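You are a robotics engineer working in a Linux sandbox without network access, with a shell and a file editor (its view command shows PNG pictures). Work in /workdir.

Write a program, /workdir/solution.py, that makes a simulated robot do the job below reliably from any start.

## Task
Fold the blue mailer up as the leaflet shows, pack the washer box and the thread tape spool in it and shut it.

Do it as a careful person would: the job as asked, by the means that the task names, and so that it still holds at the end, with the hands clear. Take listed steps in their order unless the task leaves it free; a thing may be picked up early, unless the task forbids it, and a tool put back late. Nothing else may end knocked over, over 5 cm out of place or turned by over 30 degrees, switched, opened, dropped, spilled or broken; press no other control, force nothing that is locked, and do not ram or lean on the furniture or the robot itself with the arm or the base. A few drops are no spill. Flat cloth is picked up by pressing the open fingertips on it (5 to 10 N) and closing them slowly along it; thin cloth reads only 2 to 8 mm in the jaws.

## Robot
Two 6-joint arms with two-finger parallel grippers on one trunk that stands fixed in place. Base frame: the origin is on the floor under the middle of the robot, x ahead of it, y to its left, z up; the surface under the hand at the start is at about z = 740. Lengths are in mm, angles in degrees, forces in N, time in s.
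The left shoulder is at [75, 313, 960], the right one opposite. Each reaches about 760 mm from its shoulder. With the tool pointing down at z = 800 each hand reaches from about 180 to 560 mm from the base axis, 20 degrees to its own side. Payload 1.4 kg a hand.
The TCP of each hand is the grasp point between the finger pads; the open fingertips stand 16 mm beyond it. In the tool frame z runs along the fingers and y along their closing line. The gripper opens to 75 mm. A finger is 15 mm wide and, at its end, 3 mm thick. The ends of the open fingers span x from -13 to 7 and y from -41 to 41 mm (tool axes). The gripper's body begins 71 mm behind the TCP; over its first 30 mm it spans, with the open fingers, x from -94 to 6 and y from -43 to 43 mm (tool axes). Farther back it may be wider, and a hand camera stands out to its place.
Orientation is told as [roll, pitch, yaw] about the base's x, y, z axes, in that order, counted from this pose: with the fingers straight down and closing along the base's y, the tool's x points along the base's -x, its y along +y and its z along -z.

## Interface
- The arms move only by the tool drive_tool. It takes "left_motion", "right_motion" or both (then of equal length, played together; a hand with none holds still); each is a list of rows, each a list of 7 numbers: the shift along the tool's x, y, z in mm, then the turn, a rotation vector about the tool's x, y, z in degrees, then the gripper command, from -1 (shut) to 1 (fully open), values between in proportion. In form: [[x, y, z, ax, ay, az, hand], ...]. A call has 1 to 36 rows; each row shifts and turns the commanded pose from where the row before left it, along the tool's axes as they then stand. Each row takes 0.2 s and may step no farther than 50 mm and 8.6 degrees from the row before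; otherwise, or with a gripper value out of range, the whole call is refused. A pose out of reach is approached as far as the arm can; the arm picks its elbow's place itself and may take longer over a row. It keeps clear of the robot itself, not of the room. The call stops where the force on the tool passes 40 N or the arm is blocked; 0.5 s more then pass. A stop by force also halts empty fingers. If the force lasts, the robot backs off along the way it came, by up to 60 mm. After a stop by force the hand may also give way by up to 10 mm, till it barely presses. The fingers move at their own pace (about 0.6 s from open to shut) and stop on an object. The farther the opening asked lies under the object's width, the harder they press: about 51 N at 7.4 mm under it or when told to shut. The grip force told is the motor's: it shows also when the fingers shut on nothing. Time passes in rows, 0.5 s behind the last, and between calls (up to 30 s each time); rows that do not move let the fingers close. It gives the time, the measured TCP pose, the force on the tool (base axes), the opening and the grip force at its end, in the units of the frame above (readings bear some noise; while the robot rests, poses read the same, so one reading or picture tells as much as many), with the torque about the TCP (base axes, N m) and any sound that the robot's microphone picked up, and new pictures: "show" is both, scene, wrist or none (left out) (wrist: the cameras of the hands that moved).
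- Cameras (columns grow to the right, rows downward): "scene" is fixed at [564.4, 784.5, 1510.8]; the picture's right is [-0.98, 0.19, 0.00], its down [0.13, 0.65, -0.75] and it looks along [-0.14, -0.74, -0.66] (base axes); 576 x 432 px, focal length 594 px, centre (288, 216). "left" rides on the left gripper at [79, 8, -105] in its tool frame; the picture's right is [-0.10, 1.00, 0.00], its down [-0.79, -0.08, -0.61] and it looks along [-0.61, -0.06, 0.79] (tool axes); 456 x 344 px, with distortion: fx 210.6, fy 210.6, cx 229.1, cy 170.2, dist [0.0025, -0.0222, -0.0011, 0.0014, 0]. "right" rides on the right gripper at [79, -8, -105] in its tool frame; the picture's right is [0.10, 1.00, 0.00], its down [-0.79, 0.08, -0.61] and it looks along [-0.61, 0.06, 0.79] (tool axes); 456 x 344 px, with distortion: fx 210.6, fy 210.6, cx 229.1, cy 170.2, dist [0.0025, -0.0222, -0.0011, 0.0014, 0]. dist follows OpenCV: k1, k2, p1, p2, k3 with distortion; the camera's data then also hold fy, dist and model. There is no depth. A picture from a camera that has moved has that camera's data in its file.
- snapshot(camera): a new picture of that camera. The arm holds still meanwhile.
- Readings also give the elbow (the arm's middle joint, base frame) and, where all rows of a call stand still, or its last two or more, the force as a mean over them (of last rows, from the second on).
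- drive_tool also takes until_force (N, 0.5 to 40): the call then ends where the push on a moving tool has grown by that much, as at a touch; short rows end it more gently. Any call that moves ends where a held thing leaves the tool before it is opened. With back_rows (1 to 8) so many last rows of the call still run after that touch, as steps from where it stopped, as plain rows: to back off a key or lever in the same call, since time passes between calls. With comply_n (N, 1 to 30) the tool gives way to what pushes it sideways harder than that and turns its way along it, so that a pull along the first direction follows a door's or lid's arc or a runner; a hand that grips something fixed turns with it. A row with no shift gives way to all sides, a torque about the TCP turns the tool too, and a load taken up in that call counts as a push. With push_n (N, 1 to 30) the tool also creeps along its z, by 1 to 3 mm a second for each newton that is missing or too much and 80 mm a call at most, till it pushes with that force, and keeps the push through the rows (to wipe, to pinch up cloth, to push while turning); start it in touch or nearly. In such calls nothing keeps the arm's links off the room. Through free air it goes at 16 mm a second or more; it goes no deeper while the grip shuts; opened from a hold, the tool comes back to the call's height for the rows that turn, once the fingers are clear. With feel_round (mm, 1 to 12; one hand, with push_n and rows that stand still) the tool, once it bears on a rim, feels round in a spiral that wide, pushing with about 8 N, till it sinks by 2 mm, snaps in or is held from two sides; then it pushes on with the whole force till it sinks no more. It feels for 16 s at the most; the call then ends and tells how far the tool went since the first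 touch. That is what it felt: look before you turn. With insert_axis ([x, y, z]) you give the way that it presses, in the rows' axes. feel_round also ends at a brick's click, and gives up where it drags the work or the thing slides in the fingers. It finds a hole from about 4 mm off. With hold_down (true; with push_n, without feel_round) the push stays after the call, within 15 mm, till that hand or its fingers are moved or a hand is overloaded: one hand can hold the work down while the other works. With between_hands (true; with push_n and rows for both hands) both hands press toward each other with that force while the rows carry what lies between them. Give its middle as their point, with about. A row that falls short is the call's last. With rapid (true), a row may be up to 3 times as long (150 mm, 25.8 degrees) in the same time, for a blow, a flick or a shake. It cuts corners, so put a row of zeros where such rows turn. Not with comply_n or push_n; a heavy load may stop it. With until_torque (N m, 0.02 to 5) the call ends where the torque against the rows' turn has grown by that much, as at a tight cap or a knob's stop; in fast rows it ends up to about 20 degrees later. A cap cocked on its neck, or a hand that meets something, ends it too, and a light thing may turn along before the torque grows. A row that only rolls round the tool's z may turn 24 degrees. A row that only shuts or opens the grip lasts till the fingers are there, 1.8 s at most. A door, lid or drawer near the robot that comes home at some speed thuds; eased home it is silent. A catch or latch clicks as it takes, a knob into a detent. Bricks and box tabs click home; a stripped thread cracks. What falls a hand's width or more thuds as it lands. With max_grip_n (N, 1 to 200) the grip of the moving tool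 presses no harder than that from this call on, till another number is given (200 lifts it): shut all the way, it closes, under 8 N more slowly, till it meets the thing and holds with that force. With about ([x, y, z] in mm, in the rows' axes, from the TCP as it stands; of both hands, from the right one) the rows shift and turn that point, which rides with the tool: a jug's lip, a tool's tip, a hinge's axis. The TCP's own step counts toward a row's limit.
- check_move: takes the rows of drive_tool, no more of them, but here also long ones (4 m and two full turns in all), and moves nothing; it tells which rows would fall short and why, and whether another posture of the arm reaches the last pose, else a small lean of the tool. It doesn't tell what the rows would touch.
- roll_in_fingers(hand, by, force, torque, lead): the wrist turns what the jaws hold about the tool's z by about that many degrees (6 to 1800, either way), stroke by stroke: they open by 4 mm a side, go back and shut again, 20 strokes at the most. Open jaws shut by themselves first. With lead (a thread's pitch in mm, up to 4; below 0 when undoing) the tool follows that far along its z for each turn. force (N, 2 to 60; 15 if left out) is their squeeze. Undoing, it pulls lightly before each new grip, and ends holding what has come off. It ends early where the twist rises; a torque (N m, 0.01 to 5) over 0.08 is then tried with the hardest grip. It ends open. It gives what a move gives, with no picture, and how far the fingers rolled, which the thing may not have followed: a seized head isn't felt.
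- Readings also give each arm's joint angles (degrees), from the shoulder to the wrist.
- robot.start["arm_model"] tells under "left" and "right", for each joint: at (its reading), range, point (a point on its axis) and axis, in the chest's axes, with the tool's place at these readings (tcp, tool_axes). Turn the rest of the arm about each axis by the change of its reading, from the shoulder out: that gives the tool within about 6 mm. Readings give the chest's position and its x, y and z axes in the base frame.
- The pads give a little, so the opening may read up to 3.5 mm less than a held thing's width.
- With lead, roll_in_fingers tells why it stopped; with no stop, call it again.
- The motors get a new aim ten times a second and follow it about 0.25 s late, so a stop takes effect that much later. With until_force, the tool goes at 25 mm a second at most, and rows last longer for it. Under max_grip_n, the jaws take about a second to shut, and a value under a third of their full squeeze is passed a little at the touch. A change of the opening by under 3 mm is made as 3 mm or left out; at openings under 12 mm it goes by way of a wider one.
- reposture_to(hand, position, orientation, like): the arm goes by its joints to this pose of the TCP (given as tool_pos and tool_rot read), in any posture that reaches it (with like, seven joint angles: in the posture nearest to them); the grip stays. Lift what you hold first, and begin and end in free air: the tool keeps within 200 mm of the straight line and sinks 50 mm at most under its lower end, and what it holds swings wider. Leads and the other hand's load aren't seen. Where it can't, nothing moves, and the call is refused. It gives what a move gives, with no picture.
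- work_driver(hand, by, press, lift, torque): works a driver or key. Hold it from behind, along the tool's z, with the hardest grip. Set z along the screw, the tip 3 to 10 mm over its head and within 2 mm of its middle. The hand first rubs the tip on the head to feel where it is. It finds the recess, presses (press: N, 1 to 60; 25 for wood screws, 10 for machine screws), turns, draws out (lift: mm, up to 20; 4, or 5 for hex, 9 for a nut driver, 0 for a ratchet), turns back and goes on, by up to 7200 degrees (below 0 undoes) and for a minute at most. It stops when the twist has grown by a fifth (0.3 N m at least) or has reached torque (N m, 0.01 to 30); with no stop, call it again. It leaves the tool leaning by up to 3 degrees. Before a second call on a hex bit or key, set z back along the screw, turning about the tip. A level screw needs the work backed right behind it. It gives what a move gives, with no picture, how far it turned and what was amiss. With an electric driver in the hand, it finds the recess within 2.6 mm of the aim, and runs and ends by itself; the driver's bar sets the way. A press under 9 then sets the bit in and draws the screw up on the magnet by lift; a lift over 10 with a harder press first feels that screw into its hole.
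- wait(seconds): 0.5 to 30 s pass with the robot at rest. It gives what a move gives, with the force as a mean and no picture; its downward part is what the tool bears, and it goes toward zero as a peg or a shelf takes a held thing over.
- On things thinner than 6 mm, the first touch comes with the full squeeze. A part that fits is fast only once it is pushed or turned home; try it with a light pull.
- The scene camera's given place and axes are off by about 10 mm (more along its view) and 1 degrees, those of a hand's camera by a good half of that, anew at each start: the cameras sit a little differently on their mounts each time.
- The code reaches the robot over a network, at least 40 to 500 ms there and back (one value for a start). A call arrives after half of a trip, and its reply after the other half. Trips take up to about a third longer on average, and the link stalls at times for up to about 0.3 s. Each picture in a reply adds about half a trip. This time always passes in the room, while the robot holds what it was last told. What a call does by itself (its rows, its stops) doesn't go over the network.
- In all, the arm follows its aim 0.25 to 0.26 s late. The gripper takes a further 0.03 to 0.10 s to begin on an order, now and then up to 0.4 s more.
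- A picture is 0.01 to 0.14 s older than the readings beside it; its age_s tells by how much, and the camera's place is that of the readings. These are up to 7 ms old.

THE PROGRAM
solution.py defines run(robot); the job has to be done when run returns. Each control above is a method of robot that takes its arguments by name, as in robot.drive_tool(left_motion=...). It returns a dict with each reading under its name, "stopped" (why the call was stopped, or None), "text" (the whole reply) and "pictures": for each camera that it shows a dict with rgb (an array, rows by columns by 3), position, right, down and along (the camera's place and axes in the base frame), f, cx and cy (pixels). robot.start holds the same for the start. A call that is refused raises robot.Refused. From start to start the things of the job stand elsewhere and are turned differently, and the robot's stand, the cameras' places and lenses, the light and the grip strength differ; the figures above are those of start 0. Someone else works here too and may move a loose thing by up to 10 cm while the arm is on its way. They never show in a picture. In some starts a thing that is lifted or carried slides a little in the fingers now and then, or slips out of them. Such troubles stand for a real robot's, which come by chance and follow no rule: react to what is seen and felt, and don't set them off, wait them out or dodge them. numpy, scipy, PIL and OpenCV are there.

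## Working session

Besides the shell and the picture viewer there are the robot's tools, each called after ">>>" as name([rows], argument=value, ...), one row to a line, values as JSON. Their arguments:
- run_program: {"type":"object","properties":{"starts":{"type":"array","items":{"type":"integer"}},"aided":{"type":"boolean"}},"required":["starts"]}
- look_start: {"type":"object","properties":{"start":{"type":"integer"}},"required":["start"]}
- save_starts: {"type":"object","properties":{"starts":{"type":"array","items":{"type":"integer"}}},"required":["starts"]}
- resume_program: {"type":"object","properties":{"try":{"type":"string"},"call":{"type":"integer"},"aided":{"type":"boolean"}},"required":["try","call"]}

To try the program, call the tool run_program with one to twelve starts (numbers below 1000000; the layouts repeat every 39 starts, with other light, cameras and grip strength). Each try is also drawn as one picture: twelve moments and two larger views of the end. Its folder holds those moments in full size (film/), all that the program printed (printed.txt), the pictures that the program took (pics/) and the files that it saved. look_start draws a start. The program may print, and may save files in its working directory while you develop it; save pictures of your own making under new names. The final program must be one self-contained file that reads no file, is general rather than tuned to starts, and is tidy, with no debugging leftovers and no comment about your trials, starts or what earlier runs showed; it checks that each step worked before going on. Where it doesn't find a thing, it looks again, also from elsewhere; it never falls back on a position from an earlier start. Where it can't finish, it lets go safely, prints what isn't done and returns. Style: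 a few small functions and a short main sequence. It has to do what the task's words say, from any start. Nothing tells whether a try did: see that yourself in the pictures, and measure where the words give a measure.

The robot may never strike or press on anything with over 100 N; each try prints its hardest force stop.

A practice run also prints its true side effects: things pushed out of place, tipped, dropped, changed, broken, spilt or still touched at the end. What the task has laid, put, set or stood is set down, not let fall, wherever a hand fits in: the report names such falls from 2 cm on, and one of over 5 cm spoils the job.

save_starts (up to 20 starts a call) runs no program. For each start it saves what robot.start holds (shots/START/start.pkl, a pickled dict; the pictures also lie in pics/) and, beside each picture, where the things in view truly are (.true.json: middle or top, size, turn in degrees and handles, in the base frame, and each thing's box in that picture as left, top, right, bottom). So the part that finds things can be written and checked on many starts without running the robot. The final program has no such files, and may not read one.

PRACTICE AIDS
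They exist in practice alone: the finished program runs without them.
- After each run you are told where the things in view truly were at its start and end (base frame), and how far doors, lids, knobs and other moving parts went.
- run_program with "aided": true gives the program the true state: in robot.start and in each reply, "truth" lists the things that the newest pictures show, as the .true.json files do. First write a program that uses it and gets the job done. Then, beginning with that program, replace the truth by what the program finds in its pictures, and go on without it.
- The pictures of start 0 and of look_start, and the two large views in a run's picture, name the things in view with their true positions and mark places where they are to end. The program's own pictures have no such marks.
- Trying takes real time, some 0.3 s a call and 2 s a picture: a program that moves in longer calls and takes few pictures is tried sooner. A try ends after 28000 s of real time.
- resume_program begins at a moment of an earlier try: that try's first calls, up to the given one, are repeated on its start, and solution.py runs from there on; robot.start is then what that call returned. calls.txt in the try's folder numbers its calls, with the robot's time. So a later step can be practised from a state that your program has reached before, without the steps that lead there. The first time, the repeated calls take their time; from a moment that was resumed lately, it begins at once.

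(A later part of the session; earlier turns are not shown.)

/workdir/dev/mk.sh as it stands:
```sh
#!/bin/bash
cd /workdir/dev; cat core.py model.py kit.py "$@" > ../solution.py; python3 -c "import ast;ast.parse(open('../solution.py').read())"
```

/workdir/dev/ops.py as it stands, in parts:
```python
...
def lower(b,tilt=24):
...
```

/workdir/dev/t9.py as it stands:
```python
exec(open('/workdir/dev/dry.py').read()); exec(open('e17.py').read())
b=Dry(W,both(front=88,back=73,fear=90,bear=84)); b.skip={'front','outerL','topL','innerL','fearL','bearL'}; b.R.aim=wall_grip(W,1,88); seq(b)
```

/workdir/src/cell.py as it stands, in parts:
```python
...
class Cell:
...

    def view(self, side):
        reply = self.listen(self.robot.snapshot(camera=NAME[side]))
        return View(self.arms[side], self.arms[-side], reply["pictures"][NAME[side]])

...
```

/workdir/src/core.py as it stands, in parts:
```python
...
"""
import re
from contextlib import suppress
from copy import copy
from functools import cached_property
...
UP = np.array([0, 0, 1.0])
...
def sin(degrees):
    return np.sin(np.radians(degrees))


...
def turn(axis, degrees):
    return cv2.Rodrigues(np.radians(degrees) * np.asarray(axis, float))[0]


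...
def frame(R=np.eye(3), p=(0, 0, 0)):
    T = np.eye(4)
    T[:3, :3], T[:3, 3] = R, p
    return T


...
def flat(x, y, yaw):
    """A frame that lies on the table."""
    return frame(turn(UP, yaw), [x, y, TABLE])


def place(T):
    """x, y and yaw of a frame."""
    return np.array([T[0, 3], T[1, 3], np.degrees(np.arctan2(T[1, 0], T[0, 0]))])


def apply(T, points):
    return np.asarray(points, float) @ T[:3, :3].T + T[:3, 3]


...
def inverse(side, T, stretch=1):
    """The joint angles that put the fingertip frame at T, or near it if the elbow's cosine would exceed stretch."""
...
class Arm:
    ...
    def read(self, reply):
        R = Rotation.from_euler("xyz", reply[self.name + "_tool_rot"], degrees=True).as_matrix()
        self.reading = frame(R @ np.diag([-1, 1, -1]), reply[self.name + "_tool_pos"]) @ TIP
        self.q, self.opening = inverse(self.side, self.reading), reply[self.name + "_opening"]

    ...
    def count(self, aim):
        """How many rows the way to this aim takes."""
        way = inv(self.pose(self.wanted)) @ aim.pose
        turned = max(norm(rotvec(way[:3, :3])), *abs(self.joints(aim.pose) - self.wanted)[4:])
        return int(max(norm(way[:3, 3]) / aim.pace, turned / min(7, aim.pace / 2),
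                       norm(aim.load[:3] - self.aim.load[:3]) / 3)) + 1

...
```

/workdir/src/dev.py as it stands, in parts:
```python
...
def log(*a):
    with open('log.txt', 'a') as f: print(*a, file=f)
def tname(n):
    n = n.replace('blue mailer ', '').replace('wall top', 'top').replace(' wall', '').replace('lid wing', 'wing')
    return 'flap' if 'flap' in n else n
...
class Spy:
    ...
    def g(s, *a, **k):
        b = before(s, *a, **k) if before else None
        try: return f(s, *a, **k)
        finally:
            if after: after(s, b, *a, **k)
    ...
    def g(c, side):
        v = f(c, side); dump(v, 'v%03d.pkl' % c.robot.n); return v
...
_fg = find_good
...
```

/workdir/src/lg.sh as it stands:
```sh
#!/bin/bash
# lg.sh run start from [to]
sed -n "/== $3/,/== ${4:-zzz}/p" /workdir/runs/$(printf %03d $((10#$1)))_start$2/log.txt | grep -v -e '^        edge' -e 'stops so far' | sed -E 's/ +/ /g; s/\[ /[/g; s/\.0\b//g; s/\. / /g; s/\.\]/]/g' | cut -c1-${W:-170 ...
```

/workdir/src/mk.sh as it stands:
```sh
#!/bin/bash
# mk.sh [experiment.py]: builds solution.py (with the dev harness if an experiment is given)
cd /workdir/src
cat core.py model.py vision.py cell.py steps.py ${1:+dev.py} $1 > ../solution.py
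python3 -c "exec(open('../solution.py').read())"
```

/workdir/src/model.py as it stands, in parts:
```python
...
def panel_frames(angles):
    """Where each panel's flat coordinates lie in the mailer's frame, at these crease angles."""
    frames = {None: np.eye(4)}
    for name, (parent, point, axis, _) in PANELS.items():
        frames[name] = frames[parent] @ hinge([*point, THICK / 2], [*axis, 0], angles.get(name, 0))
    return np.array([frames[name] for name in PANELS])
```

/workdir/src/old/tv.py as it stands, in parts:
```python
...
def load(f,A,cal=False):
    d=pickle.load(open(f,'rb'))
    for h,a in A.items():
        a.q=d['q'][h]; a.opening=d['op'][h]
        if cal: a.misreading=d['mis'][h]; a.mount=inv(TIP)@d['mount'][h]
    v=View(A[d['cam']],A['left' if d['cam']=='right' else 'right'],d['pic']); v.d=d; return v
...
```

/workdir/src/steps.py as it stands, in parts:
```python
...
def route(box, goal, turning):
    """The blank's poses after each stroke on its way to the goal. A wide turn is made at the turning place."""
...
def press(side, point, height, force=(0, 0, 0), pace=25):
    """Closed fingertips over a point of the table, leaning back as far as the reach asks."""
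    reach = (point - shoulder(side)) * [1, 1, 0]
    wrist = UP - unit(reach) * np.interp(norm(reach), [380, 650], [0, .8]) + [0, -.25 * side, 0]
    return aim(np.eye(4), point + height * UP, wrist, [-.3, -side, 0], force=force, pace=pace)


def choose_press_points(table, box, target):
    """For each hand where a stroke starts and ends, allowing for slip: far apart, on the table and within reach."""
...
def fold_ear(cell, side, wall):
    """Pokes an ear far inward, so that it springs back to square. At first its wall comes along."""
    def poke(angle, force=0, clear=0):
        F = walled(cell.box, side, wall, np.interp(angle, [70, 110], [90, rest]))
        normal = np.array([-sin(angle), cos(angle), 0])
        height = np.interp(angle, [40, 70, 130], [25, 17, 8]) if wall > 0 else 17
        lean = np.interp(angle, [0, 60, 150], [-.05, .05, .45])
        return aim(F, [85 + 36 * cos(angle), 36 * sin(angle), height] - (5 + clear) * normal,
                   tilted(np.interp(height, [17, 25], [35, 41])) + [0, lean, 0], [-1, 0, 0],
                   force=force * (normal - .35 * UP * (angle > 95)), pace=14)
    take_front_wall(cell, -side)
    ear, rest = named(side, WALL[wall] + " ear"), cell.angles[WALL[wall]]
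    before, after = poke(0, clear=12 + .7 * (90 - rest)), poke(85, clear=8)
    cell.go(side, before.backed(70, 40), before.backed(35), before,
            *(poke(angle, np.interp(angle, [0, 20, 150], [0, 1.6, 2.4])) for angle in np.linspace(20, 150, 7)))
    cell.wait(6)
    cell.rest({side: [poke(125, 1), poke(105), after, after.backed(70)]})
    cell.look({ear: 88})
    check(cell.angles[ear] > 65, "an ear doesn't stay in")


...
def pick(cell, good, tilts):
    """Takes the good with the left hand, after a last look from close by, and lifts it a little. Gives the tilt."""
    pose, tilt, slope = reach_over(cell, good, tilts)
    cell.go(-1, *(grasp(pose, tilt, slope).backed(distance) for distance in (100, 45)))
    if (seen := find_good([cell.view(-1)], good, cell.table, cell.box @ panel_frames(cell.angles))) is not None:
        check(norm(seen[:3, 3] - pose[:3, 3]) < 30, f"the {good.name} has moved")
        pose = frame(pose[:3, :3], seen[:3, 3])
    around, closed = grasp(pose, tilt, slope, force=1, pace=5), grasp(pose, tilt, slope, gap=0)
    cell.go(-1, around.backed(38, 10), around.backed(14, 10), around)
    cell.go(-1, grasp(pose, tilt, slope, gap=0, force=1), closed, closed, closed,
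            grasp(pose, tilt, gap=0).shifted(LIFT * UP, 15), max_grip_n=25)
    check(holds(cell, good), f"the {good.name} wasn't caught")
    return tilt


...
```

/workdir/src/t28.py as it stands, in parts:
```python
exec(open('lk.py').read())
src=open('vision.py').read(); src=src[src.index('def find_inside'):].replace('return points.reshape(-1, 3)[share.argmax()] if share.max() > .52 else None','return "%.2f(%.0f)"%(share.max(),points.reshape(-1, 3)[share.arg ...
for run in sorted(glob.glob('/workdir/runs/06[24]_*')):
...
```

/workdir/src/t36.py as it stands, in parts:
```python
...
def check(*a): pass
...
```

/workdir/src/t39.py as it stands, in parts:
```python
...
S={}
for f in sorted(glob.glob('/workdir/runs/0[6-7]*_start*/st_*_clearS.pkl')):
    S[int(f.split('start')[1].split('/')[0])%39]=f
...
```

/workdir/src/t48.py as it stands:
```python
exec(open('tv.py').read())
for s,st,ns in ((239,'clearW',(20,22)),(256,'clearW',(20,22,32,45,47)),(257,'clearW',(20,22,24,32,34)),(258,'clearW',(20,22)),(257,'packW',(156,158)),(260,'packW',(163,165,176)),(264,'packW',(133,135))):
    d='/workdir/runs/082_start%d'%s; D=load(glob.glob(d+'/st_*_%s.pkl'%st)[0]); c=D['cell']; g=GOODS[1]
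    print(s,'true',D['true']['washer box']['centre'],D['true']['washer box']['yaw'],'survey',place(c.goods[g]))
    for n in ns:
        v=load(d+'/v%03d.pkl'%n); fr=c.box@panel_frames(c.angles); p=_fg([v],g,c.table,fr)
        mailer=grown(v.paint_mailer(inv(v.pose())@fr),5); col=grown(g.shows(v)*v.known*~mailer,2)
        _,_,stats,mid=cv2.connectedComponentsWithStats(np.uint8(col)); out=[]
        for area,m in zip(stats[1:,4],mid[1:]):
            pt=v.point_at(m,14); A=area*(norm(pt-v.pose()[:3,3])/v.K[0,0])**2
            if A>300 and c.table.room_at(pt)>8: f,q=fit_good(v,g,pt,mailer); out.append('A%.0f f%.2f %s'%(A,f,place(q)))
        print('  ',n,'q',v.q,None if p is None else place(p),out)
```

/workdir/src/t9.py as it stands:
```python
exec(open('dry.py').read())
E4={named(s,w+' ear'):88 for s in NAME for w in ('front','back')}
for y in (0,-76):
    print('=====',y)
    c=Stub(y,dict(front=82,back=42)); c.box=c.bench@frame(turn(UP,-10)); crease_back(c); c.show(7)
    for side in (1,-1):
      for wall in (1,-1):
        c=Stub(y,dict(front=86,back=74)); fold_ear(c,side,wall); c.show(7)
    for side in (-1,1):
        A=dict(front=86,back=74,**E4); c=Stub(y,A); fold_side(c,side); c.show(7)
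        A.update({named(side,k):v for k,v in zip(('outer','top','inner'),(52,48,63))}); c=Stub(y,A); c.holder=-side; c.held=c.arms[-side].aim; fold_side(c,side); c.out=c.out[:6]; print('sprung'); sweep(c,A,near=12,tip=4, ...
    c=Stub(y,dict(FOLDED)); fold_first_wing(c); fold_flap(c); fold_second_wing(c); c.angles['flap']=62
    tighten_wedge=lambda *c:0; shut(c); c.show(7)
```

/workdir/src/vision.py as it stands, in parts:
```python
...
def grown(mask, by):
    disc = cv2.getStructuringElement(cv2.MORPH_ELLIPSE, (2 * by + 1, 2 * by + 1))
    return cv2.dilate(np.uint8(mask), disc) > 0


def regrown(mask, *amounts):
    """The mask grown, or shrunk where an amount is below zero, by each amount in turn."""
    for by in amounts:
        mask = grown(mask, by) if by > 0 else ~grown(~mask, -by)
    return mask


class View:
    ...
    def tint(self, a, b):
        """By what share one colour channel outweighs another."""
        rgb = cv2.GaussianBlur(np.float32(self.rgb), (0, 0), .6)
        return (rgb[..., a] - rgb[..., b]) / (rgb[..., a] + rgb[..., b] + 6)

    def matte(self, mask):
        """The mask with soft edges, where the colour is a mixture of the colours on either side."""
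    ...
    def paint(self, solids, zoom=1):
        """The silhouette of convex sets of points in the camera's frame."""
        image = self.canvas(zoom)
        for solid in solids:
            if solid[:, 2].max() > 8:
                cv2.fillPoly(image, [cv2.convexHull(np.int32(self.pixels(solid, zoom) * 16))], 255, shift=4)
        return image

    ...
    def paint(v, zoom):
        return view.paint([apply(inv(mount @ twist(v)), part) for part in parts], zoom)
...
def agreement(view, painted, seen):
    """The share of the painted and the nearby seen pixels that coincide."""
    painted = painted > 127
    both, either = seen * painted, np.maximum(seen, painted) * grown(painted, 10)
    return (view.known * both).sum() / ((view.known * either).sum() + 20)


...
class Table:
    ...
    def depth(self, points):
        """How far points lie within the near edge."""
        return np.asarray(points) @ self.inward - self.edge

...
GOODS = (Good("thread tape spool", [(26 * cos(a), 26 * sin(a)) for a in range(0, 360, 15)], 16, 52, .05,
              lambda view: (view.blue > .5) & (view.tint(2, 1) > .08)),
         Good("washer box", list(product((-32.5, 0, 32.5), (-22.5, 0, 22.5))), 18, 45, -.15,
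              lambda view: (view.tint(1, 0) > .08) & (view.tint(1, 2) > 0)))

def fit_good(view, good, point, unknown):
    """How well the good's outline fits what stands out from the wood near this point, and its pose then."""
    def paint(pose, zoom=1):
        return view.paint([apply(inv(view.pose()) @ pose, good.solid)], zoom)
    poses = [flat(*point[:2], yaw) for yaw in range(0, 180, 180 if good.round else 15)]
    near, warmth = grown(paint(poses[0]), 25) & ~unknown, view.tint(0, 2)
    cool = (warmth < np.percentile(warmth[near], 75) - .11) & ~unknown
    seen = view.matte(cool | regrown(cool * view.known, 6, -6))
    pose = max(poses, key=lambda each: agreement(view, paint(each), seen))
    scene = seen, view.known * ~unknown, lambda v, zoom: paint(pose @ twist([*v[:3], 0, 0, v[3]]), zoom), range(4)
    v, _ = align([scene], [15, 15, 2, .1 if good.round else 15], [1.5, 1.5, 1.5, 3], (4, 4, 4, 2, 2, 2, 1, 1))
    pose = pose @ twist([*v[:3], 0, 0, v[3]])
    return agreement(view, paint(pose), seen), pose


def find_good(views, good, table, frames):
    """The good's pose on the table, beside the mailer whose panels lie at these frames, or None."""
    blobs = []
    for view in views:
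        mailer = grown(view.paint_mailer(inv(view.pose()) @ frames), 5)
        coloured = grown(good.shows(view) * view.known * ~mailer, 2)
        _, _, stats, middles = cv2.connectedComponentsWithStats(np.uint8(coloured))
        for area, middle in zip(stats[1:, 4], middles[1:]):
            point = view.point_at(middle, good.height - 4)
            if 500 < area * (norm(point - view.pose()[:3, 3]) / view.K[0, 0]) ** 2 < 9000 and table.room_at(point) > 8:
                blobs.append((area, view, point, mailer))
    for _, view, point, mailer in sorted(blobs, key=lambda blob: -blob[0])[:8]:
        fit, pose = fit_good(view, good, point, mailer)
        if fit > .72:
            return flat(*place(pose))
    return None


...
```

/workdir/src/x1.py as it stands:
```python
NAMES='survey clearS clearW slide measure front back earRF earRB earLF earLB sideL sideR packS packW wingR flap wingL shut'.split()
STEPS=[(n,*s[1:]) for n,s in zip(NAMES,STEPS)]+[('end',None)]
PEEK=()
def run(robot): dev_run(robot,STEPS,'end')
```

```bash
cd /workdir/src; W=230 ./lg.sh 82 265 sideL packS | grep -A1 TEXT | head -40; echo; W=230 ./lg.sh 80 254 sideL packS | grep -e TEXT -e seat_tabs -e work -e TROUBLE -e press_side -e fold_side -e '=='| head -60; sed -n 33,36p ../runs/082_start263/calls.txt
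```

```text
 TEXT 104 heard: click, click
 #104 press_side:1239 t350 l p[-68 -16 51] e[-6.2 -11 -10.2] o0
--
 TEXT 120 stopped in row 7 (right hand): the held thing left the tool; the commanded pose is now the measured one
 #121 seat_tabs:1228 t400 r p[84 1 13] e[3.1 -2.2 -4.3] o9.3
--
 TEXT 139 stopped in row 1 (right hand): the held thing left the tool; the commanded pose is now the measured one
 TEXT 140 heard: click, click
 #140 work:793 t460 r p[96 1 7] e[9.4 -6 -10.5] o15.1 | l p[-39 -58 37] e[-0.1 -1.5 1 ] o2.6

== sideL (call 81)
 #90 fold_side:1272 t293 l p[-75 2 34] e[4.3 1.9 3.6] o21.4
 #92 seat_tabs:1226 t298 l p[-66 1 5] e[1.8 0.6 1 ] o36.4
 TEXT 93 stopped in row 7 (left hand): the held thing left the tool; the commanded pose is now the measured one
 #94 seat_tabs:1228 t302 l p[-80 1 12] e[0.1 -2.2 -2.7] o9.2
 #95 work:793 t305 l p[-87 4 4] e[-4.8 -5.5 -11.3] o15.7 | r p[64 53 118] e[-2.3 -4.6 4.2] o2.3
 #96 work:793 t308 l p[-83 6 90] e[-1.5 -1.2 -0.2] o59.6 | r p[64 52 118] e[-1.9 -2.7 4.7] o2.3
 TEXT 97 heard: click, click
 #97 press_side:1239 t314 l p[-69 -15 51] e[-7.2 -10 -9.8] o0
 #99 press_side:1241 t322 l p[-185 -44 150] e[-1.3 0.3 0.1] o74.5
 LOOK 102 fold_side:1278 cpu 1.8 est [395.7 -17.4 -91.9] front=88 back=90 Rt=3 Ri=3 Rfe=98 Rbe=89 Lo=90 Lt=89 Li=86 Lfe=90 Lbe=88
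== sideR (call 100)
 #110 fold_side:1272 t350 r p[78 4 36] e[-1.6 4.6 5.5] o22
 #112 seat_tabs:1226 t356 r p[70 2 7] e[1.8 2.4 2.9] o36.4
 #113 seat_tabs:1228 t358 r p[84 2 14] e[4.3 -3 -3.3] o9.2
 #114 work:793 t361 r p[92 6 7] e[9.8 -5.5 -9.9] o15.7 | l p[-44 -55 36] e[-0.7 -7.1 0.4] o2.5
 #115 work:793 t364 r p[81 6 92] e[1.8 0.3 0.2] o60.1 | l p[-44 -55 37] e[1.3 -3.8 1.7] o2.5
 #116 press_side:1239 t370 r p[71 -12 56] e[9.4 -7.3 -5 ] o0
 #118 press_side:1241 t379 r p[190 -46 151] e[1.2 0.5 1 ] o75.1
 LOOK 121 fold_side:1278 cpu 2.5 est [400.6 -21.2 -91.5] front=89 back=88 Ro=51 Rt=55 Ri=65 Rfe=99 Rbe=89 Lo=90 Lt=89 Li=86 Lfe=91 Lbe=89
TROUBLE fold_side the side has sprung open
 #127 fold_side:1272 t404 r p[84 -6 24] e[4.1 -5.6 -6.4] o13.9
 #129 seat_tabs:1226 t411 r p[73 -2 7] e[4.7 -1.6 2.7] o38.5
 #130 seat_tabs:1228 t414 r p[85 -0 15] e[2.3 -2.3 -2 ] o8.8
 TEXT 131 heard: click, click
 #131 work:793 t416 r p[94 3 7] e[5.7 -4.7 -9.8] o13.3 | l p[-44 -55 37] e[-4.4 -3.3 1.8] o2.5
 #132 work:793 t419 r p[85 7 92] e[-0.1 2.1 0.6] o59.9 | l p[-45 -56 39] e[-2.4 -1 3.2] o2.5
 #133 press_side:1239 t426 r p[69 -10 53] e[6.6 -5.6 -7.6] o0
 #135 press_side:1241 t434 r p[192 -48 150] e[0 0.3 -0.3] o74.9
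 LOOK 138 fold_side:1278 cpu 1.3 est [401.8 -19.6 -92.2] front=88 back=88 Ro=91 Rt=89 Ri=89 Rfe=99 Rbe=89 Lo=91 Lt=89 Li=86 Lfe=91 Lbe=90
== packS (call 136)
33 71.5 s snapshot
34 71.9 s snapshot
35 78.5 s drive_tool
36 81.3 s drive_tool
```

```bash
cd /workdir/src; cat > t50.py <<'E'
exec(open('tv.py').read())
d='/workdir/runs/082_start263'; c=load(glob.glob(d+'/st_*_slide.pkl')[0])['cell']
for n in (33,34): v=load(d+'/v%03d.pkl'%n)
L=load(d+'/v034.pkl'); print(L.arm.name)
c.box=flat(402.6,-96.2,-150.7); print(place(c.edge_pose))
t=route(c.box,c.edge_pose,c.turning)[0]; print(place(t))
for side,(s,e) in choose_press_points(c.table,c.box,t).items():
    print(side,s,e,apply(inv(c.box),[s,e]),inverse(side,press(side,s,4).pose),inverse(side,press(side,e,4).pose),c.table.depth([s,e]))
E
python3 t50.py; grep -c "passed its limit" ../runs/0[678]*/log.txt | grep -v ':0'
```

```text
left
[ 383.6  -72.4 -139. ]
[ 383.6  -72.4 -139. ]
1 [ 271.8 -169.6  740. ] [ 268.  -172.9  740. ] [[150.    0.    0. ]
 [154.9   1.    0. ]] [ 29.5  18.4 140.1  14.5  77.8 -42.6] [ 29.2  17.7 141.2  14.1  77.8 -42.8] [56.1 55.7]
-1 [533.4 -22.8 740. ] [485.9  40.5 740. ] [[-150.     0.     0. ]
 [-139.5  -78.4    0. ]] [ 34.1  55.5  80.8   8.2  80.3 -41. ] [ 30.6  46.9  93.1  14.4  78.8 -42.3] [137.3  58.9]
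../runs/062_start13/log.txt:2
../runs/062_start29/log.txt:4
../runs/065_start21/log.txt:2
../runs/082_start263/log.txt:2
```

```bash
cd /workdir/src; cat > t51.py <<'E'
import glob,re,sys
import numpy as np
rows=[]
for d in sorted(sum((glob.glob('/workdir/runs/%s_*'%r) for r in sys.argv[1:]),[])):
    T=open(d+'/log.txt').read()
    for side in ('sideL','sideR'):
        m=re.search(r'== %s .*?(?=\n== |\Z)'%side,T,re.S)
        if not m: continue
        for k,part in enumerate(re.split(r'TROUBLE[^\n]*',m[0])):
            h=side[-1].lower(); g=lambda f:[np.array(x.split(),float) for x in re.findall(r'#\d+ %s:\d+ t\d+ %s p\[([^\]]*)\]'%(f,h),part)]
            o=re.findall(r'seat_tabs:\d+ t\d+ . p[^o]*o([\d.]+)',part)
            if not g('press_side'): continue
            click='work' if re.search(r'click[^\n]*\n +#\d+ (work|seat)',part) else 'press' if 'click' in part else 'NONE'
            tr=re.findall(r'true [^\n]*',part)[-1]; t=re.search(side[-1]+r't=(\d+)',tr)
            pre=re.findall(r'true [^\n]*',T[:m.start()]+m[0][:m[0].index(part)]+part[:part.index('seat_tabs')])[-1]
            print(d[-12:].replace('_start',' '),side[-1],k,click,t and t[1],*[x.astype(int) for x in (g('fold_side')[0],*g('seat_tabs'),g('work')[0],g('press_side')[0])],o,' '.join(re.findall(r'(?:front|back|%s[fb]e)=\d+'%side[-1],pre)))
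E
python3 t51.py 065 069 080 082 | sed -E 's/ +/ /g; s/\[ /[/g' > ../tmp/o.txt; grep ' R 0' ../tmp/o.txt | sort -k5,5 | awk '{print $5}' | uniq -c; grep ' L 0' ../tmp/o.txt | sort -k5,5 | awk '{print $5}' | uniq -c;  grep NONE ../tmp/o.txt; echo; grep ' R 0' ../tmp/o.txt | grep -v NONE | tail -22
```

```text
      3 NONE
      8 press
     34 work
      1 NONE
     36 press
      8 work
s/069 6 L 0 NONE 48 [-66 2 56] [-68 3 6] [-81 2 14] [-89 7 5] [-61 -10 56] ['38.8', '9.2'] front=88 back=74 Lfe=88 Lbe=86
080 252 R 0 NONE 54 [82 4 32] [74 2 7] [87 2 12] [96 3 6] [68 -15 55] ['36.5', '9.0'] front=88 back=89 Rfe=95 Rbe=90
080 254 R 0 NONE 54 [78 4 36] [70 2 7] [84 2 14] [92 6 7] [71 -12 56] ['36.4', '9.2'] front=88 back=91 Rfe=96 Rbe=88
082 265 R 0 NONE 54 [79 4 36] [70 3 7] [84 1 13] [94 4 7] [69 -13 56] ['36.2', '9.3'] front=89 back=89 Rfe=95 Rbe=91

/069 38 R 0 work 93 [69 4 52] [69 4 8] [84 4 14] [94 2 7] [68 -14 53] ['36.5', '9.5'] front=89 back=90 Rfe=94 Rbe=90
s/069 6 R 0 work 93 [69 3 52] [72 4 7] [85 4 14] [96 -1 5] [69 -14 51] ['38.8', '9.2'] front=90 back=89 Rfe=93 Rbe=88
080 245 R 0 work 93 [79 6 34] [72 4 10] [85 2 17] [94 2 9] [68 -14 55] ['38.9', '8.7'] front=88 back=90 Rfe=93 Rbe=92
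080 246 R 0 work 93 [81 3 32] [71 2 8] [86 2 12] [94 2 6] [67 -18 50] ['38.1', '8.4'] front=89 back=90 Rfe=94 Rbe=91
080 247 R 0 press 93 [78 6 40] [69 3 8] [83 1 17] [95 -4 6] [68 -16 51] ['36.6', '8.4'] front=89 back=90 Rfe=94 Rbe=88
080 248 R 0 press 93 [78 7 34] [71 4 6] [84 2 12] [94 -1 5] [67 -16 50] ['38.6', '8.4'] front=89 back=91 Rfe=94 Rbe=88
080 249 R 0 work 93 [79 4 34] [73 2 7] [85 3 15] [96 1 5] [70 -12 50] ['38.6', '9.0'] front=88 back=90 Rfe=95 Rbe=90
080 250 R 0 work 93 [81 5 36] [72 4 7] [86 2 14] [97 2 6] [68 -14 51] ['38.9', '9.2'] front=88 back=90 Rfe=94 Rbe=90
080 251 R 0 work 93 [79 7 37] [71 3 8] [84 2 12] [93 4 7] [69 -14 53] ['38.7', '8.2'] front=89 back=90 Rfe=94 Rbe=89
080 253 R 0 work 93 [78 4 33] [72 3 7] [84 2 14] [93 3 7] [68 -12 53] ['38.4', '8.4'] front=88 back=90 Rfe=93 Rbe=87
080 255 R 0 work 93 [79 6 34] [72 5 7] [85 3 15] [95 0 5] [70 -13 50] ['38.9', '8.9'] front=88 back=91 Rfe=92 Rbe=89
082 239 R 0 work 93 [80 3 35] [72 3 9] [85 1 15] [95 1 7] [68 -15 52] ['39.1', '8.9'] front=89 back=90 Rfe=94 Rbe=91
082 256 R 0 work 93 [80 5 34] [72 2 7] [85 3 13] [95 1 6] [69 -15 51] ['38.3', '8.3'] front=89 back=89 Rfe=93 Rbe=89
082 257 R 0 work 93 [79 6 34] [73 4 7] [85 4 12] [94 4 4] [70 -10 50] ['38.9', '9.2'] front=88 back=90 Rfe=93 Rbe=88
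082 258 R 0 work 93 [79 4 33] [71 3 8] [86 2 13] [95 0 6] [68 -14 53] ['36.5', '9.3'] front=88 back=90 Rfe=92 Rbe=92
082 259 R 0 work 93 [78 6 33] [70 4 8] [85 4 13] [94 3 7] [70 -11 52] ['36.2', '9.4'] front=89 back=90 Rfe=91 Rbe=91
082 260 R 0 work 93 [80 4 33] [72 3 7] [86 -1 13] [95 0 6] [69 -17 51] ['39.2', '8.8'] front=90 back=91 Rfe=95 Rbe=89
082 261 R 0 work 93 [80 5 34] [72 3 7] [85 3 14] [95 -1 5] [69 -15 51] ['38.4', '9.4'] front=88 back=90 Rfe=92 Rbe=89
082 262 R 0 work 93 [79 5 34] [71 3 8] [84 -1 16] [94 -5 5] [67 -18 51] ['39.0', '9.0'] front=88 back=89 Rfe=93 Rbe=89
082 263 R 0 work 93 [80 4 35] [74 2 7] [87 3 13] [95 4 6] [69 -11 52] ['38.6', '9.3'] front=88 back=90 Rfe=91 Rbe=89
082 264 R 0 work 93 [81 5 35] [74 3 7] [85 0 15] [96 -1 5] [69 -16 51] ['38.8', '9.0'] front=88 back=89 Rfe=93 Rbe=91
082 266 R 0 work 93 [79 4 33] [72 3 6] [84 0 12] [96 -2 4] [68 -16 50] ['38.6', '9.3'] front=88 back=90 Rfe=92 Rbe=90
```

```bash
cd /workdir/src; mkdir -p ../tmp/bak82; cp core.py model.py vision.py cell.py steps.py ../tmp/bak82/; python3 - <<'E'
def sub(f,a,b):
    s=open(f).read(); assert s.count(a)==1,(f,a); open(f,'w').write(s.replace(a,b))
sub('core.py','import re\n','import re\nimport time\n')
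sub('cell.py','''    def view(self, side):
''','''    def view(self, side):
        time.sleep(.3)      # a picture is older than its readings, so the arm has to have come to rest
''')
sub('steps.py','''            *(poke(angle, np.interp(angle, [0, 20, 150], [0, 1.6, 2.4])) for angle in np.linspace(20, 150, 7)))''',
'''            *(poke(angle, 1.5 + angle / 165) for angle in np.linspace(20, 150 if wall > 0 else 144, 7)))''')
sub('vision.py','''    poses = [flat(*point[:2], yaw) for yaw in range(0, 180, 180 if good.round else 15)]
    near, warmth = grown(paint(poses[0]), 25) & ~unknown, view.tint(0, 2)
''','''    poses = [flat(*point[:2], yaw) @ frame(p=[0, aside, 0])      # the colour may cover only one side of it
             for yaw, aside in product(range(0, 180, 180 if good.round else 15), (0, -10, 10))]
    near, warmth = grown(paint(poses[0]), 25) & ~unknown, view.tint(0, 2)
''')
E
python3 t48.py | sed -E 's/q \[[^]]*\]//; s/ +/ /g'; cat > t52.py <<'E'
exec(open('tv.py').read())
import re
new=fit_good; S=open('../tmp/bak82/vision.py').read(); exec(S[S.index('def fit_good'):S.index('def find_good')]); old=fit_good
res={}
for d in sorted(glob.glob('/workdir/runs/08[02]_*'))[int(sys.argv[1])::2]:
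    D=load(glob.glob(d+'/st_*_clearS.pkl')[0]); c=D['cell']; V=[v for v,*_ in c.sights[0]]
    off=place(c.box)[:2]-D['true']['blue mailer']['centre'][:2]
    for g in GOODS:
        t=D['true'][g.name]
        for v in V:
            for k,fit_good in (('old',old),('new',new)):
                t0=time.process_time(); p=_fg([v],g,c.table,c.box@panel_frames({}))
                e=None if p is None else (norm(place(p)[:2]-off-t['centre'][:2]), 0 if g.round else abs((place(p)[2]-t['yaw']+90)%180-90))
                res.setdefault((g.name,k),[]).append('none' if e is None else 'ok' if e[0]<18 and e[1]<10 else 'yaw' if e[0]<30 else 'bad')
from collections import Counter
for k,r in res.items(): print(k,Counter(r))
E
(python3 t52.py 0 & python3 t52.py 1; wait)
```

```text
239 true [473.0, 161.0, 749.0] -131.0 survey [458.8 150.8 20. ]
 20 [441.9 167.4 49. ] ['A2591 f0.91 [441.9 167.4 49. ]']
 22 None ['A2094 f0.65 [464.5 161.5 171.4]']
256 true [404.0, 137.0, 749.0] 151.0 survey [393.4 134.4 150.5]
 20 [373.2 143.9 149.7] ['A2368 f0.89 [373.2 143.9 149.7]']
 22 None ['A1710 f0.65 [397.1 138.8 79.9]']
 32 [472.6 192.9 75.5] ['A1656 f0.72 [472.6 192.9 75.5]']
 45 [470.5 192.6 123.5] ['A2321 f0.73 [470.5 192.6 123.5]']
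 47 None ['A1886 f0.67 [470.1 191.3 96.3]']
257 true [581.0, 195.0, 749.0] -99.0 survey [578.6 190.9 70. ]
 20 [566.3 188.8 79.5] ['A2238 f0.93 [566.3 188.8 79.5]']
 22 [570.3 183.7 80.9] ['A1717 f0.93 [570.3 183.7 80.9]']
 24 [587.6 245.5 83.1] ['A2247 f0.82 [587.6 245.5 83.1]']
 32 [592.5 256.7 83.3] ['A2140 f0.97 [592.5 256.7 83.3]']
 34 [592.4 260.5 83.1] ['A2002 f0.96 [592.4 260.5 83.1]']
258 true [470.0, 124.0, 749.0] 88.0 survey [462.5 119. -2.2]
 20 [471.5 123.8 87.7] ['A2666 f0.93 [471.5 123.8 87.7]']
 22 None ['A1950 f0.67 [469.4 118.9 34.3]']
257 true [612.0, 248.0, 749.0] -7.0 survey [608. 241.4 172.9]
 156 [607.5 240.4 5.1] ['A2051 f0.84 [607.5 240.4 5.1]']
 158 None ['A940 f0.63 [605.2 242.6 93.2]']
260 true [594.0, 291.0, 749.0] -1.0 survey [580. 300. 180.]
 163 [574.8 303.5 -0.8] ['A1625 f0.95 [574.8 303.5 -0.8]']
 165 None ['A2251 f0.72 [531.4 252.8 83.1]']
 176 [524.1 240.6 70.4] ['A2740 f0.75 [524.1 240.6 70.4]']
264 true [624.0, 252.0, 749.0] -45.0 survey [625.2 251.2 133.4]
 133 [622.9 251.1 135.2] ['A1553 f0.95 [622.9 251.1 135.2]']
 135 None []
('thread tape spool', 'old') Counter({'ok': 62, 'none': 10})
('thread tape spool', 'new') Counter({'ok': 63, 'none': 9})
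('washer box', 'old') Counter({'ok': 42, 'none': 28, 'yaw': 2})
('washer box', 'new') Counter({'ok': 44, 'none': 26, 'yaw': 2})
('thread tape spool', 'old') Counter({'ok': 57, 'none': 15})
('thread tape spool', 'new') Counter({'ok': 57, 'none': 15})
('washer box', 'old') Counter({'ok': 40, 'none': 30, 'yaw': 2})
('washer box', 'new') Counter({'ok': 41, 'none': 27, 'yaw': 4})
```

```bash
cd /workdir/src; python3 - <<'E'
s=open('vision.py').read()
a=s[s.index('    poses = [flat(*point[:2], yaw) @ frame'):s.index('    scene = seen, view.known * ~unknown')]
b='''    pose, warmth = flat(*point[:2], 0), view.tint(0, 2)
    cool = (warmth < np.percentile(warmth[grown(paint(pose), 25) & ~unknown], 75) - .11) & ~unknown
    seen = view.matte(cool | regrown(cool * view.known, 6, -6))
    turns = [frame(turn(UP, yaw)) for yaw in range(0, 180, 180 if good.round else 15)]
    shifts = [frame(p=[x, y, 0]) for x, y in product((0, -7, 7), repeat=2)]
    for moves in (shifts, turns) * 2:
        pose = max((pose @ move for move in moves), key=lambda each: agreement(view, paint(each), seen))
'''
open('vision.py','w').write(s.replace(a,b))
E
time python3 t48.py | sed -E 's/q \[[^]]*\]//; s/ +/ /g'; (python3 t52.py 0 & python3 t52.py 1; wait)
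```

```text
239 true [473.0, 161.0, 749.0] -131.0 survey [458.8 150.8 20. ]
 20 [441.5 167.3 48.3] ['A2591 f0.90 [441.5 167.3 48.3]']
 22 [462.9 164.5 49.9] ['A2094 f0.96 [462.9 164.5 49.9]']
256 true [404.0, 137.0, 749.0] 151.0 survey [393.4 134.4 150.5]
 20 [375.1 143.1 150.7] ['A2368 f0.90 [375.1 143.1 150.7]']
 22 [401. 139.8 150.2] ['A1710 f0.95 [401. 139.8 150.2]']
 32 [471.4 193.4 145.6] ['A1656 f0.93 [471.4 193.4 145.6]']
 45 [472.2 192.7 145.9] ['A2321 f0.94 [472.2 192.7 145.9]']
 47 [471.8 193.4 145.6] ['A1886 f0.96 [471.8 193.4 145.6]']
257 true [581.0, 195.0, 749.0] -99.0 survey [578.6 190.9 70. ]
 20 [566.7 189.4 79.8] ['A2238 f0.93 [566.7 189.4 79.8]']
 22 [570.3 183.2 81. ] ['A1717 f0.93 [570.3 183.2 81. ]']
 24 [587.6 245.5 83.1] ['A2247 f0.82 [587.6 245.5 83.1]']
 32 [592.4 256.9 -96.7] ['A2140 f0.97 [592.4 256.9 -96.7]']
 34 [592.4 260.7 83.1] ['A2002 f0.96 [592.4 260.7 83.1]']
258 true [470.0, 124.0, 749.0] 88.0 survey [462.5 119. -2.2]
 20 [471.6 123.8 -92.3] ['A2666 f0.93 [471.6 123.8 -92.3]']
 22 [471.4 120.9 87.5] ['A1950 f0.95 [471.4 120.9 87.5]']
257 true [612.0, 248.0, 749.0] -7.0 survey [608. 241.4 172.9]
 156 [606. 239.3 172.6] ['A2051 f0.95 [606. 239.3 172.6]']
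 158 [606.2 237.9 172.5] ['A940 f0.95 [606.2 237.9 172.5]']
260 true [594.0, 291.0, 749.0] -1.0 survey [580. 300. 180.]
 163 [575.1 303.5 -0.9] ['A1625 f0.95 [575.1 303.5 -0.9]']
 165 [ 532.9 251.6 -168.8] ['A2251 f0.98 [ 532.9 251.6 -168.8]']
 176 [524.7 240.6 13. ] ['A2740 f0.97 [524.7 240.6 13. ]']
264 true [624.0, 252.0, 749.0] -45.0 survey [625.2 251.2 133.4]
 133 [623.7 250.2 135.2] ['A1553 f0.95 [623.7 250.2 135.2]']
 135 None []
('thread tape spool', 'old') Counter({'ok': 62, 'none': 10})
('thread tape spool', 'new') Counter({'ok': 62, 'none': 10})
('washer box', 'old') Counter({'ok': 42, 'none': 28, 'yaw': 2})
('washer box', 'new') Counter({'ok': 46, 'none': 24, 'yaw': 2})
('thread tape spool', 'old') Counter({'ok': 57, 'none': 15})
('thread tape spool', 'new') Counter({'ok': 57, 'none': 15})
('washer box', 'old') Counter({'ok': 40, 'none': 30, 'yaw': 2})
('washer box', 'new') Counter({'ok': 44, 'none': 26, 'yaw': 2})
real	0m8.330s
user	0m8.251s
sys	0m0.566s
```

```bash
cd /workdir/src; python3 - <<'E'
def sub(f,a,b):
    s=open(f).read(); assert s.count(a)==1,(f,a); open(f,'w').write(s.replace(a,b))
sub('steps.py','''        check(norm(seen[:3, 3] - pose[:3, 3]) < 30, f"the {good.name} has moved")
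''','''        *shift, yaw = place(inv(pose) @ seen)
        check(norm(shift) < 30 and (good.round or abs(sin(yaw)) < .3), f"the {good.name} has moved")
''')
E
python3 t9.py | tail -2; ./mk.sh x1.py
```

```text
   begin_roll:438 r [67.  0. 52.]  tip:Ri=0 tip:Rfe=2 fing:Ri=0
   tuck_flap:810 r [ -0. -31.  69.] [ 56.  23. 138. -19. 124. -44.] 7
```

>>> run_program(starts=[267,268,269,270,271,272,273,274,275,276,277,278], aided=true)

```text
start 267: the program ran to its end; ended at 579 s after 205 calls; force stops 0; side effects: none; picture: runs/083_start267/film.png
truly, at the start (base frame, mm): blue mailer middle [437.0, 83.0, 741.0], turned -90.0 degrees; washer box middle [489.0, 586.0, 749.0], turned 142.0 degrees; blue mailer inside top [441.0, 83.0, 743.0], turned -90.0 degrees; thread tape spool middle [429.0, 409.0, 748.0], turned 73.0 degrees; blue mailer right inner wall middle [436.0, -98.0, 741.0], turned to 0.0 degrees (shut 90.0, open 0.0); blue mailer right wall top middle [436.0, -67.0, 741.0], turned to 0.0 degrees (shut 90.0, open 0.0); blue mailer right front ear middle [355.0, -25.0, 741.0], turned to -0.0 degrees (shut 90.0, open 0.0); blue mailer right outer wall middle [436.0, -34.0, 741.0], turned to -0.0 degrees (shut 90.0, open 0.0); blue mailer right back ear middle [518.0, -26.0, 741.0], turned to 0.0 degrees (shut 90.0, open 0.0); blue mailer left inner wall middle [438.0, 265.0, 741.0], turned to 0.0 degrees (shut 90.0, open 0.0)
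truly, at the end (base frame, mm): blue mailer right wall top middle [375.0, -81.0, 799.0], turned to 92.7 degrees (shut 90.0, open 0.0); blue mailer left wall top middle [392.0, 89.0, 799.0], turned to 92.3 degrees (shut 90.0, open 0.0); blue mailer right outer wall middle [375.0, -84.0, 771.0], turned to 89.5 degrees (shut 90.0, open 0.0); blue mailer left outer wall middle [393.0, 92.0, 771.0], turned to 89.5 degrees (shut 90.0, open 0.0); blue mailer right inner wall middle [375.0, -77.0, 771.0], turned to 86.6 degrees (shut 90.0, open 0.0); blue mailer right lid wing middle [377.0, -71.0, 776.0], turned to 94.3 degrees (shut 90.0, open 0.0); blue mailer left inner wall middle [392.0, 85.0, 771.0], turned to 87.0 degrees (shut 90.0, open 0.0); blue mailer left lid wing middle [392.0, 79.0, 776.0], turned to 93.7 degrees (shut 90.0, open 0.0); blue mailer lid middle [384.0, 4.0, 797.0], turned to 91.3 degrees (shut 90.0, open 0.0); blue mailer front wall middle [330.0, 10.0, 770.0], turned to 89.2 degrees (shut 90.0, open 0.0)
truly, parts that move: blue mailer right inner wall turns from 90 (shut) to 0 (open) degrees: 0 at the start, 0 to 111.9 on the way, 86.6 at the end; blue mailer right wall top turns from 90 (shut) to 0 (open) degrees: 0 at the start, -0.2 to 99.1 on the way, 92.7 at the end; blue mailer right front ear turns from 90 (shut) to 0 (open) degrees: -0 at the start, -6.4 to 151.3 on the way, 89.5 at the end; blue mailer right outer wall turns from 90 (shut) to 0 (open) degrees: -0 at the start, -0.3 to 90.4 on the way, 89.5 at the end; blue mailer right back ear turns from 90 (shut) to 0 (open) degrees: 0 at the start, -3.2 to 152.8 on the way, 89.5 at the end; blue mailer left inner wall turns from 90 (shut) to 0 (open) degrees: 0 at the start, 0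 to 111.2 on the way, 87 at the end; blue mailer left wall top turns from 90 (shut) to 0 (open) degrees: 0 at the start, -0.4 to 94.2 on the way, 92.3 at the end; blue mailer left front ear turns from 90 (shut) to 0 (open) degrees: -0 at the start, -6.4 to 147.7 on the way, 89.5 at the end

start 268: the program ran to its end; ended at 654 s after 227 calls; force stops 0; side effects: none; picture: runs/083_start268/film.png
truly, at the start (base frame, mm): blue mailer middle [306.0, -292.0, 741.0], turned -122.0 degrees; washer box middle [435.0, 47.0, 749.0], turned 131.0 degrees; blue mailer inside top [309.0, -294.0, 743.0], turned -122.0 degrees; thread tape spool middle [553.0, 10.0, 748.0], turned 69.0 degrees; blue mailer right back ear middle [317.0, -427.0, 741.0], turned to 0.0 degrees (shut 90.0, open 0.0); blue mailer right outer wall middle [243.0, -391.0, 741.0], turned to -0.0 degrees (shut 90.0, open 0.0); blue mailer back wall middle [376.0, -336.0, 741.0], turned to -0.0 degrees (shut 90.0, open 0.0); blue mailer right wall top middle [226.0, -419.0, 741.0], turned to 0.0 degrees (shut 90.0, open 0.0); blue mailer right lid wing middle [394.0, -462.0, 741.0], turned to 0.0 degrees (shut 90.0, open 0.0); blue mailer right inner wall middle [209.0, -446.0, 741.0], turned to 0.0 degrees (shut 90.0, open 0.0); blue mailer lid middle [445.0, -379.0, 741.0], turned to -0.0 degrees (shut 90.0, open 0.0); blue mailer right front ear middle [179.0, -341.0, 741.0], turned to -0.0 degrees (shut 90.0, open 0.0); blue mailer front wall middle [235.0, -248.0, 741.0], turned to 0.0 degrees (shut 90.0, open 0.0); blue mailer left back ear middle [432.0, -243.0, 741.0], turned to 0.0 degrees (shut 90.0, open 0.0); blue mailer left outer wall middle [368.0, -192.0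, 741.0], turned to -0.0 degrees (shut 90.0, open 0.0); blue mailer left lid wing middle [498.0, -296.0, 741.0], turned to 0.0 degrees (shut 90.0, open 0.0)
truly, at the end (base frame, mm): blue mailer right wall top middle [376.0, -101.0, 799.0], turned to 92.9 degrees (shut 90.0, open 0.0); blue mailer left wall top middle [391.0, 68.0, 799.0], turned to 92.4 degrees (shut 90.0, open 0.0); blue mailer right outer wall middle [375.0, -105.0, 771.0], turned to 89.5 degrees (shut 90.0, open 0.0); blue mailer left outer wall middle [392.0, 72.0, 771.0], turned to 89.5 degrees (shut 90.0, open 0.0); blue mailer right inner wall middle [376.0, -97.0, 771.0], turned to 86.4 degrees (shut 90.0, open 0.0); blue mailer right lid wing middle [377.0, -91.0, 776.0], turned to 94.5 degrees (shut 90.0, open 0.0); blue mailer left inner wall middle [391.0, 65.0, 771.0], turned to 86.8 degrees (shut 90.0, open 0.0); blue mailer left lid wing middle [391.0, 59.0, 776.0], turned to 94.2 degrees (shut 90.0, open 0.0); blue mailer lid middle [384.0, -16.0, 797.0], turned to 91.3 degrees (shut 90.0, open 0.0); blue mailer front wall middle [329.0, -11.0, 770.0], turned to 89.2 degrees (shut 90.0, open 0.0); blue mailer back wall middle [437.0, -21.0, 771.0], turned to 91.2 degrees (shut 90.0, open 0.0); yellow dish towel middle [762.0, -114.0, 769.0], its own corners [[805.0, -232.0, 746.0], [768.0, -130.0, 741.0], [741.0, -25.0, 741.0], [828.0, -92.0, 741.0]], 16% lying open
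truly, parts that move: blue mailer right back ear turns from 90 (shut) to 0 (open) degrees: 0 at the start, -3.6 to 154.6 on the way, 89.5 at the end; blue mailer right outer wall turns from 90 (shut) to 0 (open) degrees: -0 at the start, -0 to 90.4 on the way, 89.5 at the end; blue mailer back wall turns from 90 (shut) to 0 (open) degrees: -0 at the start, -0 to 137.3 on the way, 91.2 at the end; blue mailer right wall top turns from 90 (shut) to 0 (open) degrees: 0 at the start, -0.3 to 98.6 on the way, 92.9 at the end; blue mailer right lid wing turns from 90 (shut) to 0 (open) degrees: 0 at the start, -1.4 to 160.9 on the way, 94.5 at the end; blue mailer right inner wall turns from 90 (shut) to 0 (open) degrees: 0 at the start, 0 to 103.1 on the way, 86.4 at the end; blue mailer lid turns from 90 (shut) to 0 (open) degrees: -0 at the start, -1.2 to 91.3 on the way, 91.3 at the end; blue mailer right front ear turns from 90 (shut) to 0 (open) degrees: -0 at the start, -4.4 to 155.8 on the way, 89.5 at the end

start 269: the program ran to its end; ended at 685 s after 234 calls; force stops 0; side effects: none; picture: runs/083_start269/film.png
truly, at the start (base frame, mm): blue mailer middle [297.0, -203.0, 741.0], turned -148.0 degrees; washer box middle [425.0, 130.0, 749.0], turned 151.0 degrees; blue mailer inside top [299.0, -206.0, 743.0], turned -148.0 degrees; thread tape spool middle [554.0, 86.0, 748.0], turned 65.0 degrees; blue mailer back wall middle [340.0, -274.0, 741.0], turned to -0.0 degrees (shut 90.0, open 0.0); blue mailer right back ear middle [247.0, -329.0, 741.0], turned to 0.0 degrees (shut 90.0, open 0.0); blue mailer right outer wall middle [197.0, -264.0, 741.0], turned to -0.0 degrees (shut 90.0, open 0.0); blue mailer lid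 middle [383.0, -343.0, 741.0], turned to -0.0 degrees (shut 90.0, open 0.0); blue mailer front wall middle [253.0, -132.0, 741.0], turned to 0.0 degrees (shut 90.0, open 0.0); blue mailer left back ear middle [432.0, -215.0, 741.0], turned to 0.0 degrees (shut 90.0, open 0.0); blue mailer right wall top middle [169.0, -281.0, 741.0], turned to 0.0 degrees (shut 90.0, open 0.0); blue mailer right lid wing middle [300.0, -395.0, 741.0], turned to 0.0 degrees (shut 90.0, open 0.0); blue mailer left outer wall middle [397.0, -141.0, 741.0], turned to -0.0 degrees (shut 90.0, open 0.0); blue mailer right front ear middle [161.0, -190.0, 741.0], turned to -0.0 degrees (shut 90.0, open 0.0); blue mailer left lid wing middle [467.0, -292.0, 741.0], turned to 0.0 degrees (shut 90.0, open 0.0); blue mailer right inner wall middle [142.0, -298.0, 741.0], turned to 0.0 degrees (shut 90.0, open 0.0)
truly, at the end (base frame, mm): blue mailer right wall top middle [379.0, -77.0, 799.0], turned to 92.8 degrees (shut 90.0, open 0.0); blue mailer left wall top middle [388.0, 93.0, 799.0], turned to 92.4 degrees (shut 90.0, open 0.0); blue mailer right outer wall middle [379.0, -80.0, 771.0], turned to 89.5 degrees (shut 90.0, open 0.0); blue mailer left outer wall middle [388.0, 97.0, 771.0], turned to 89.5 degrees (shut 90.0, open 0.0); blue mailer right inner wall middle [379.0, -73.0, 771.0], turned to 86.5 degrees (shut 90.0, open 0.0); blue mailer right lid wing middle [380.0, -67.0, 776.0], turned to 94.5 degrees (shut 90.0, open 0.0); blue mailer left lid wing middle [388.0, 84.0, 776.0], turned to 92.2 degrees (shut 90.0, open 0.0); blue mailer left inner wall middle [388.0, 90.0, 771.0], turned to 86.8 degrees (shut 90.0, open 0.0); blue mailer lid middle [384.0, 8.0, 797.0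], turned to 91.3 degrees (shut 90.0, open 0.0); blue mailer front wall middle [329.0, 11.0, 770.0], turned to 89.2 degrees (shut 90.0, open 0.0); blue mailer back wall middle [437.0, 5.0, 771.0], turned to 91.2 degrees (shut 90.0, open 0.0); leaflet middle [621.0, -418.0, 873.0], turned -125.0 degrees; yellow dish towel middle [727.0, -8.0, 769.0], its own corners [[770.0, -126.0, 746.0], [733.0, -24.0, 741.0], [706.0, 81.0, 741.0], [792.0, 14.0, 741.0]], 16% lying open
truly, parts that move: blue mailer back wall turns from 90 (shut) to 0 (open) degrees: -0 at the start, -0 to 137.5 on the way, 91.2 at the end; blue mailer right back ear turns from 90 (shut) to 0 (open) degrees: 0 at the start, -4.2 to 153.3 on the way, 89.5 at the end; blue mailer right outer wall turns from 90 (shut) to 0 (open) degrees: -0 at the start, -0 to 90.4 on the way, 89.5 at the end; blue mailer lid turns from 90 (shut) to 0 (open) degrees: -0 at the start, -1.3 to 91.3 on the way, 91.3 at the end; blue mailer front wall turns from 90 (shut) to 0 (open) degrees: 0 at the start, 0 to 137.8 on the way, 89.2 at the end; blue mailer left back ear turns from 90 (shut) to 0 (open) degrees: 0 at the start, -1.2 to 149.8 on the way, 89.5 at the end; blue mailer right wall top turns from 90 (shut) to 0 (open) degrees: 0 at the start, -0.2 to 99 on the way, 92.8 at the end; blue mailer right lid wing turns from 90 (shut) to 0 (open) degrees: 0 at the start, -1 to 160.6 on the way, 94.5 at the end

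start 270: the program ran to its end; ended at 648 s after 225 calls; force stops 0; side effects: none; picture: runs/083_start270/film.png
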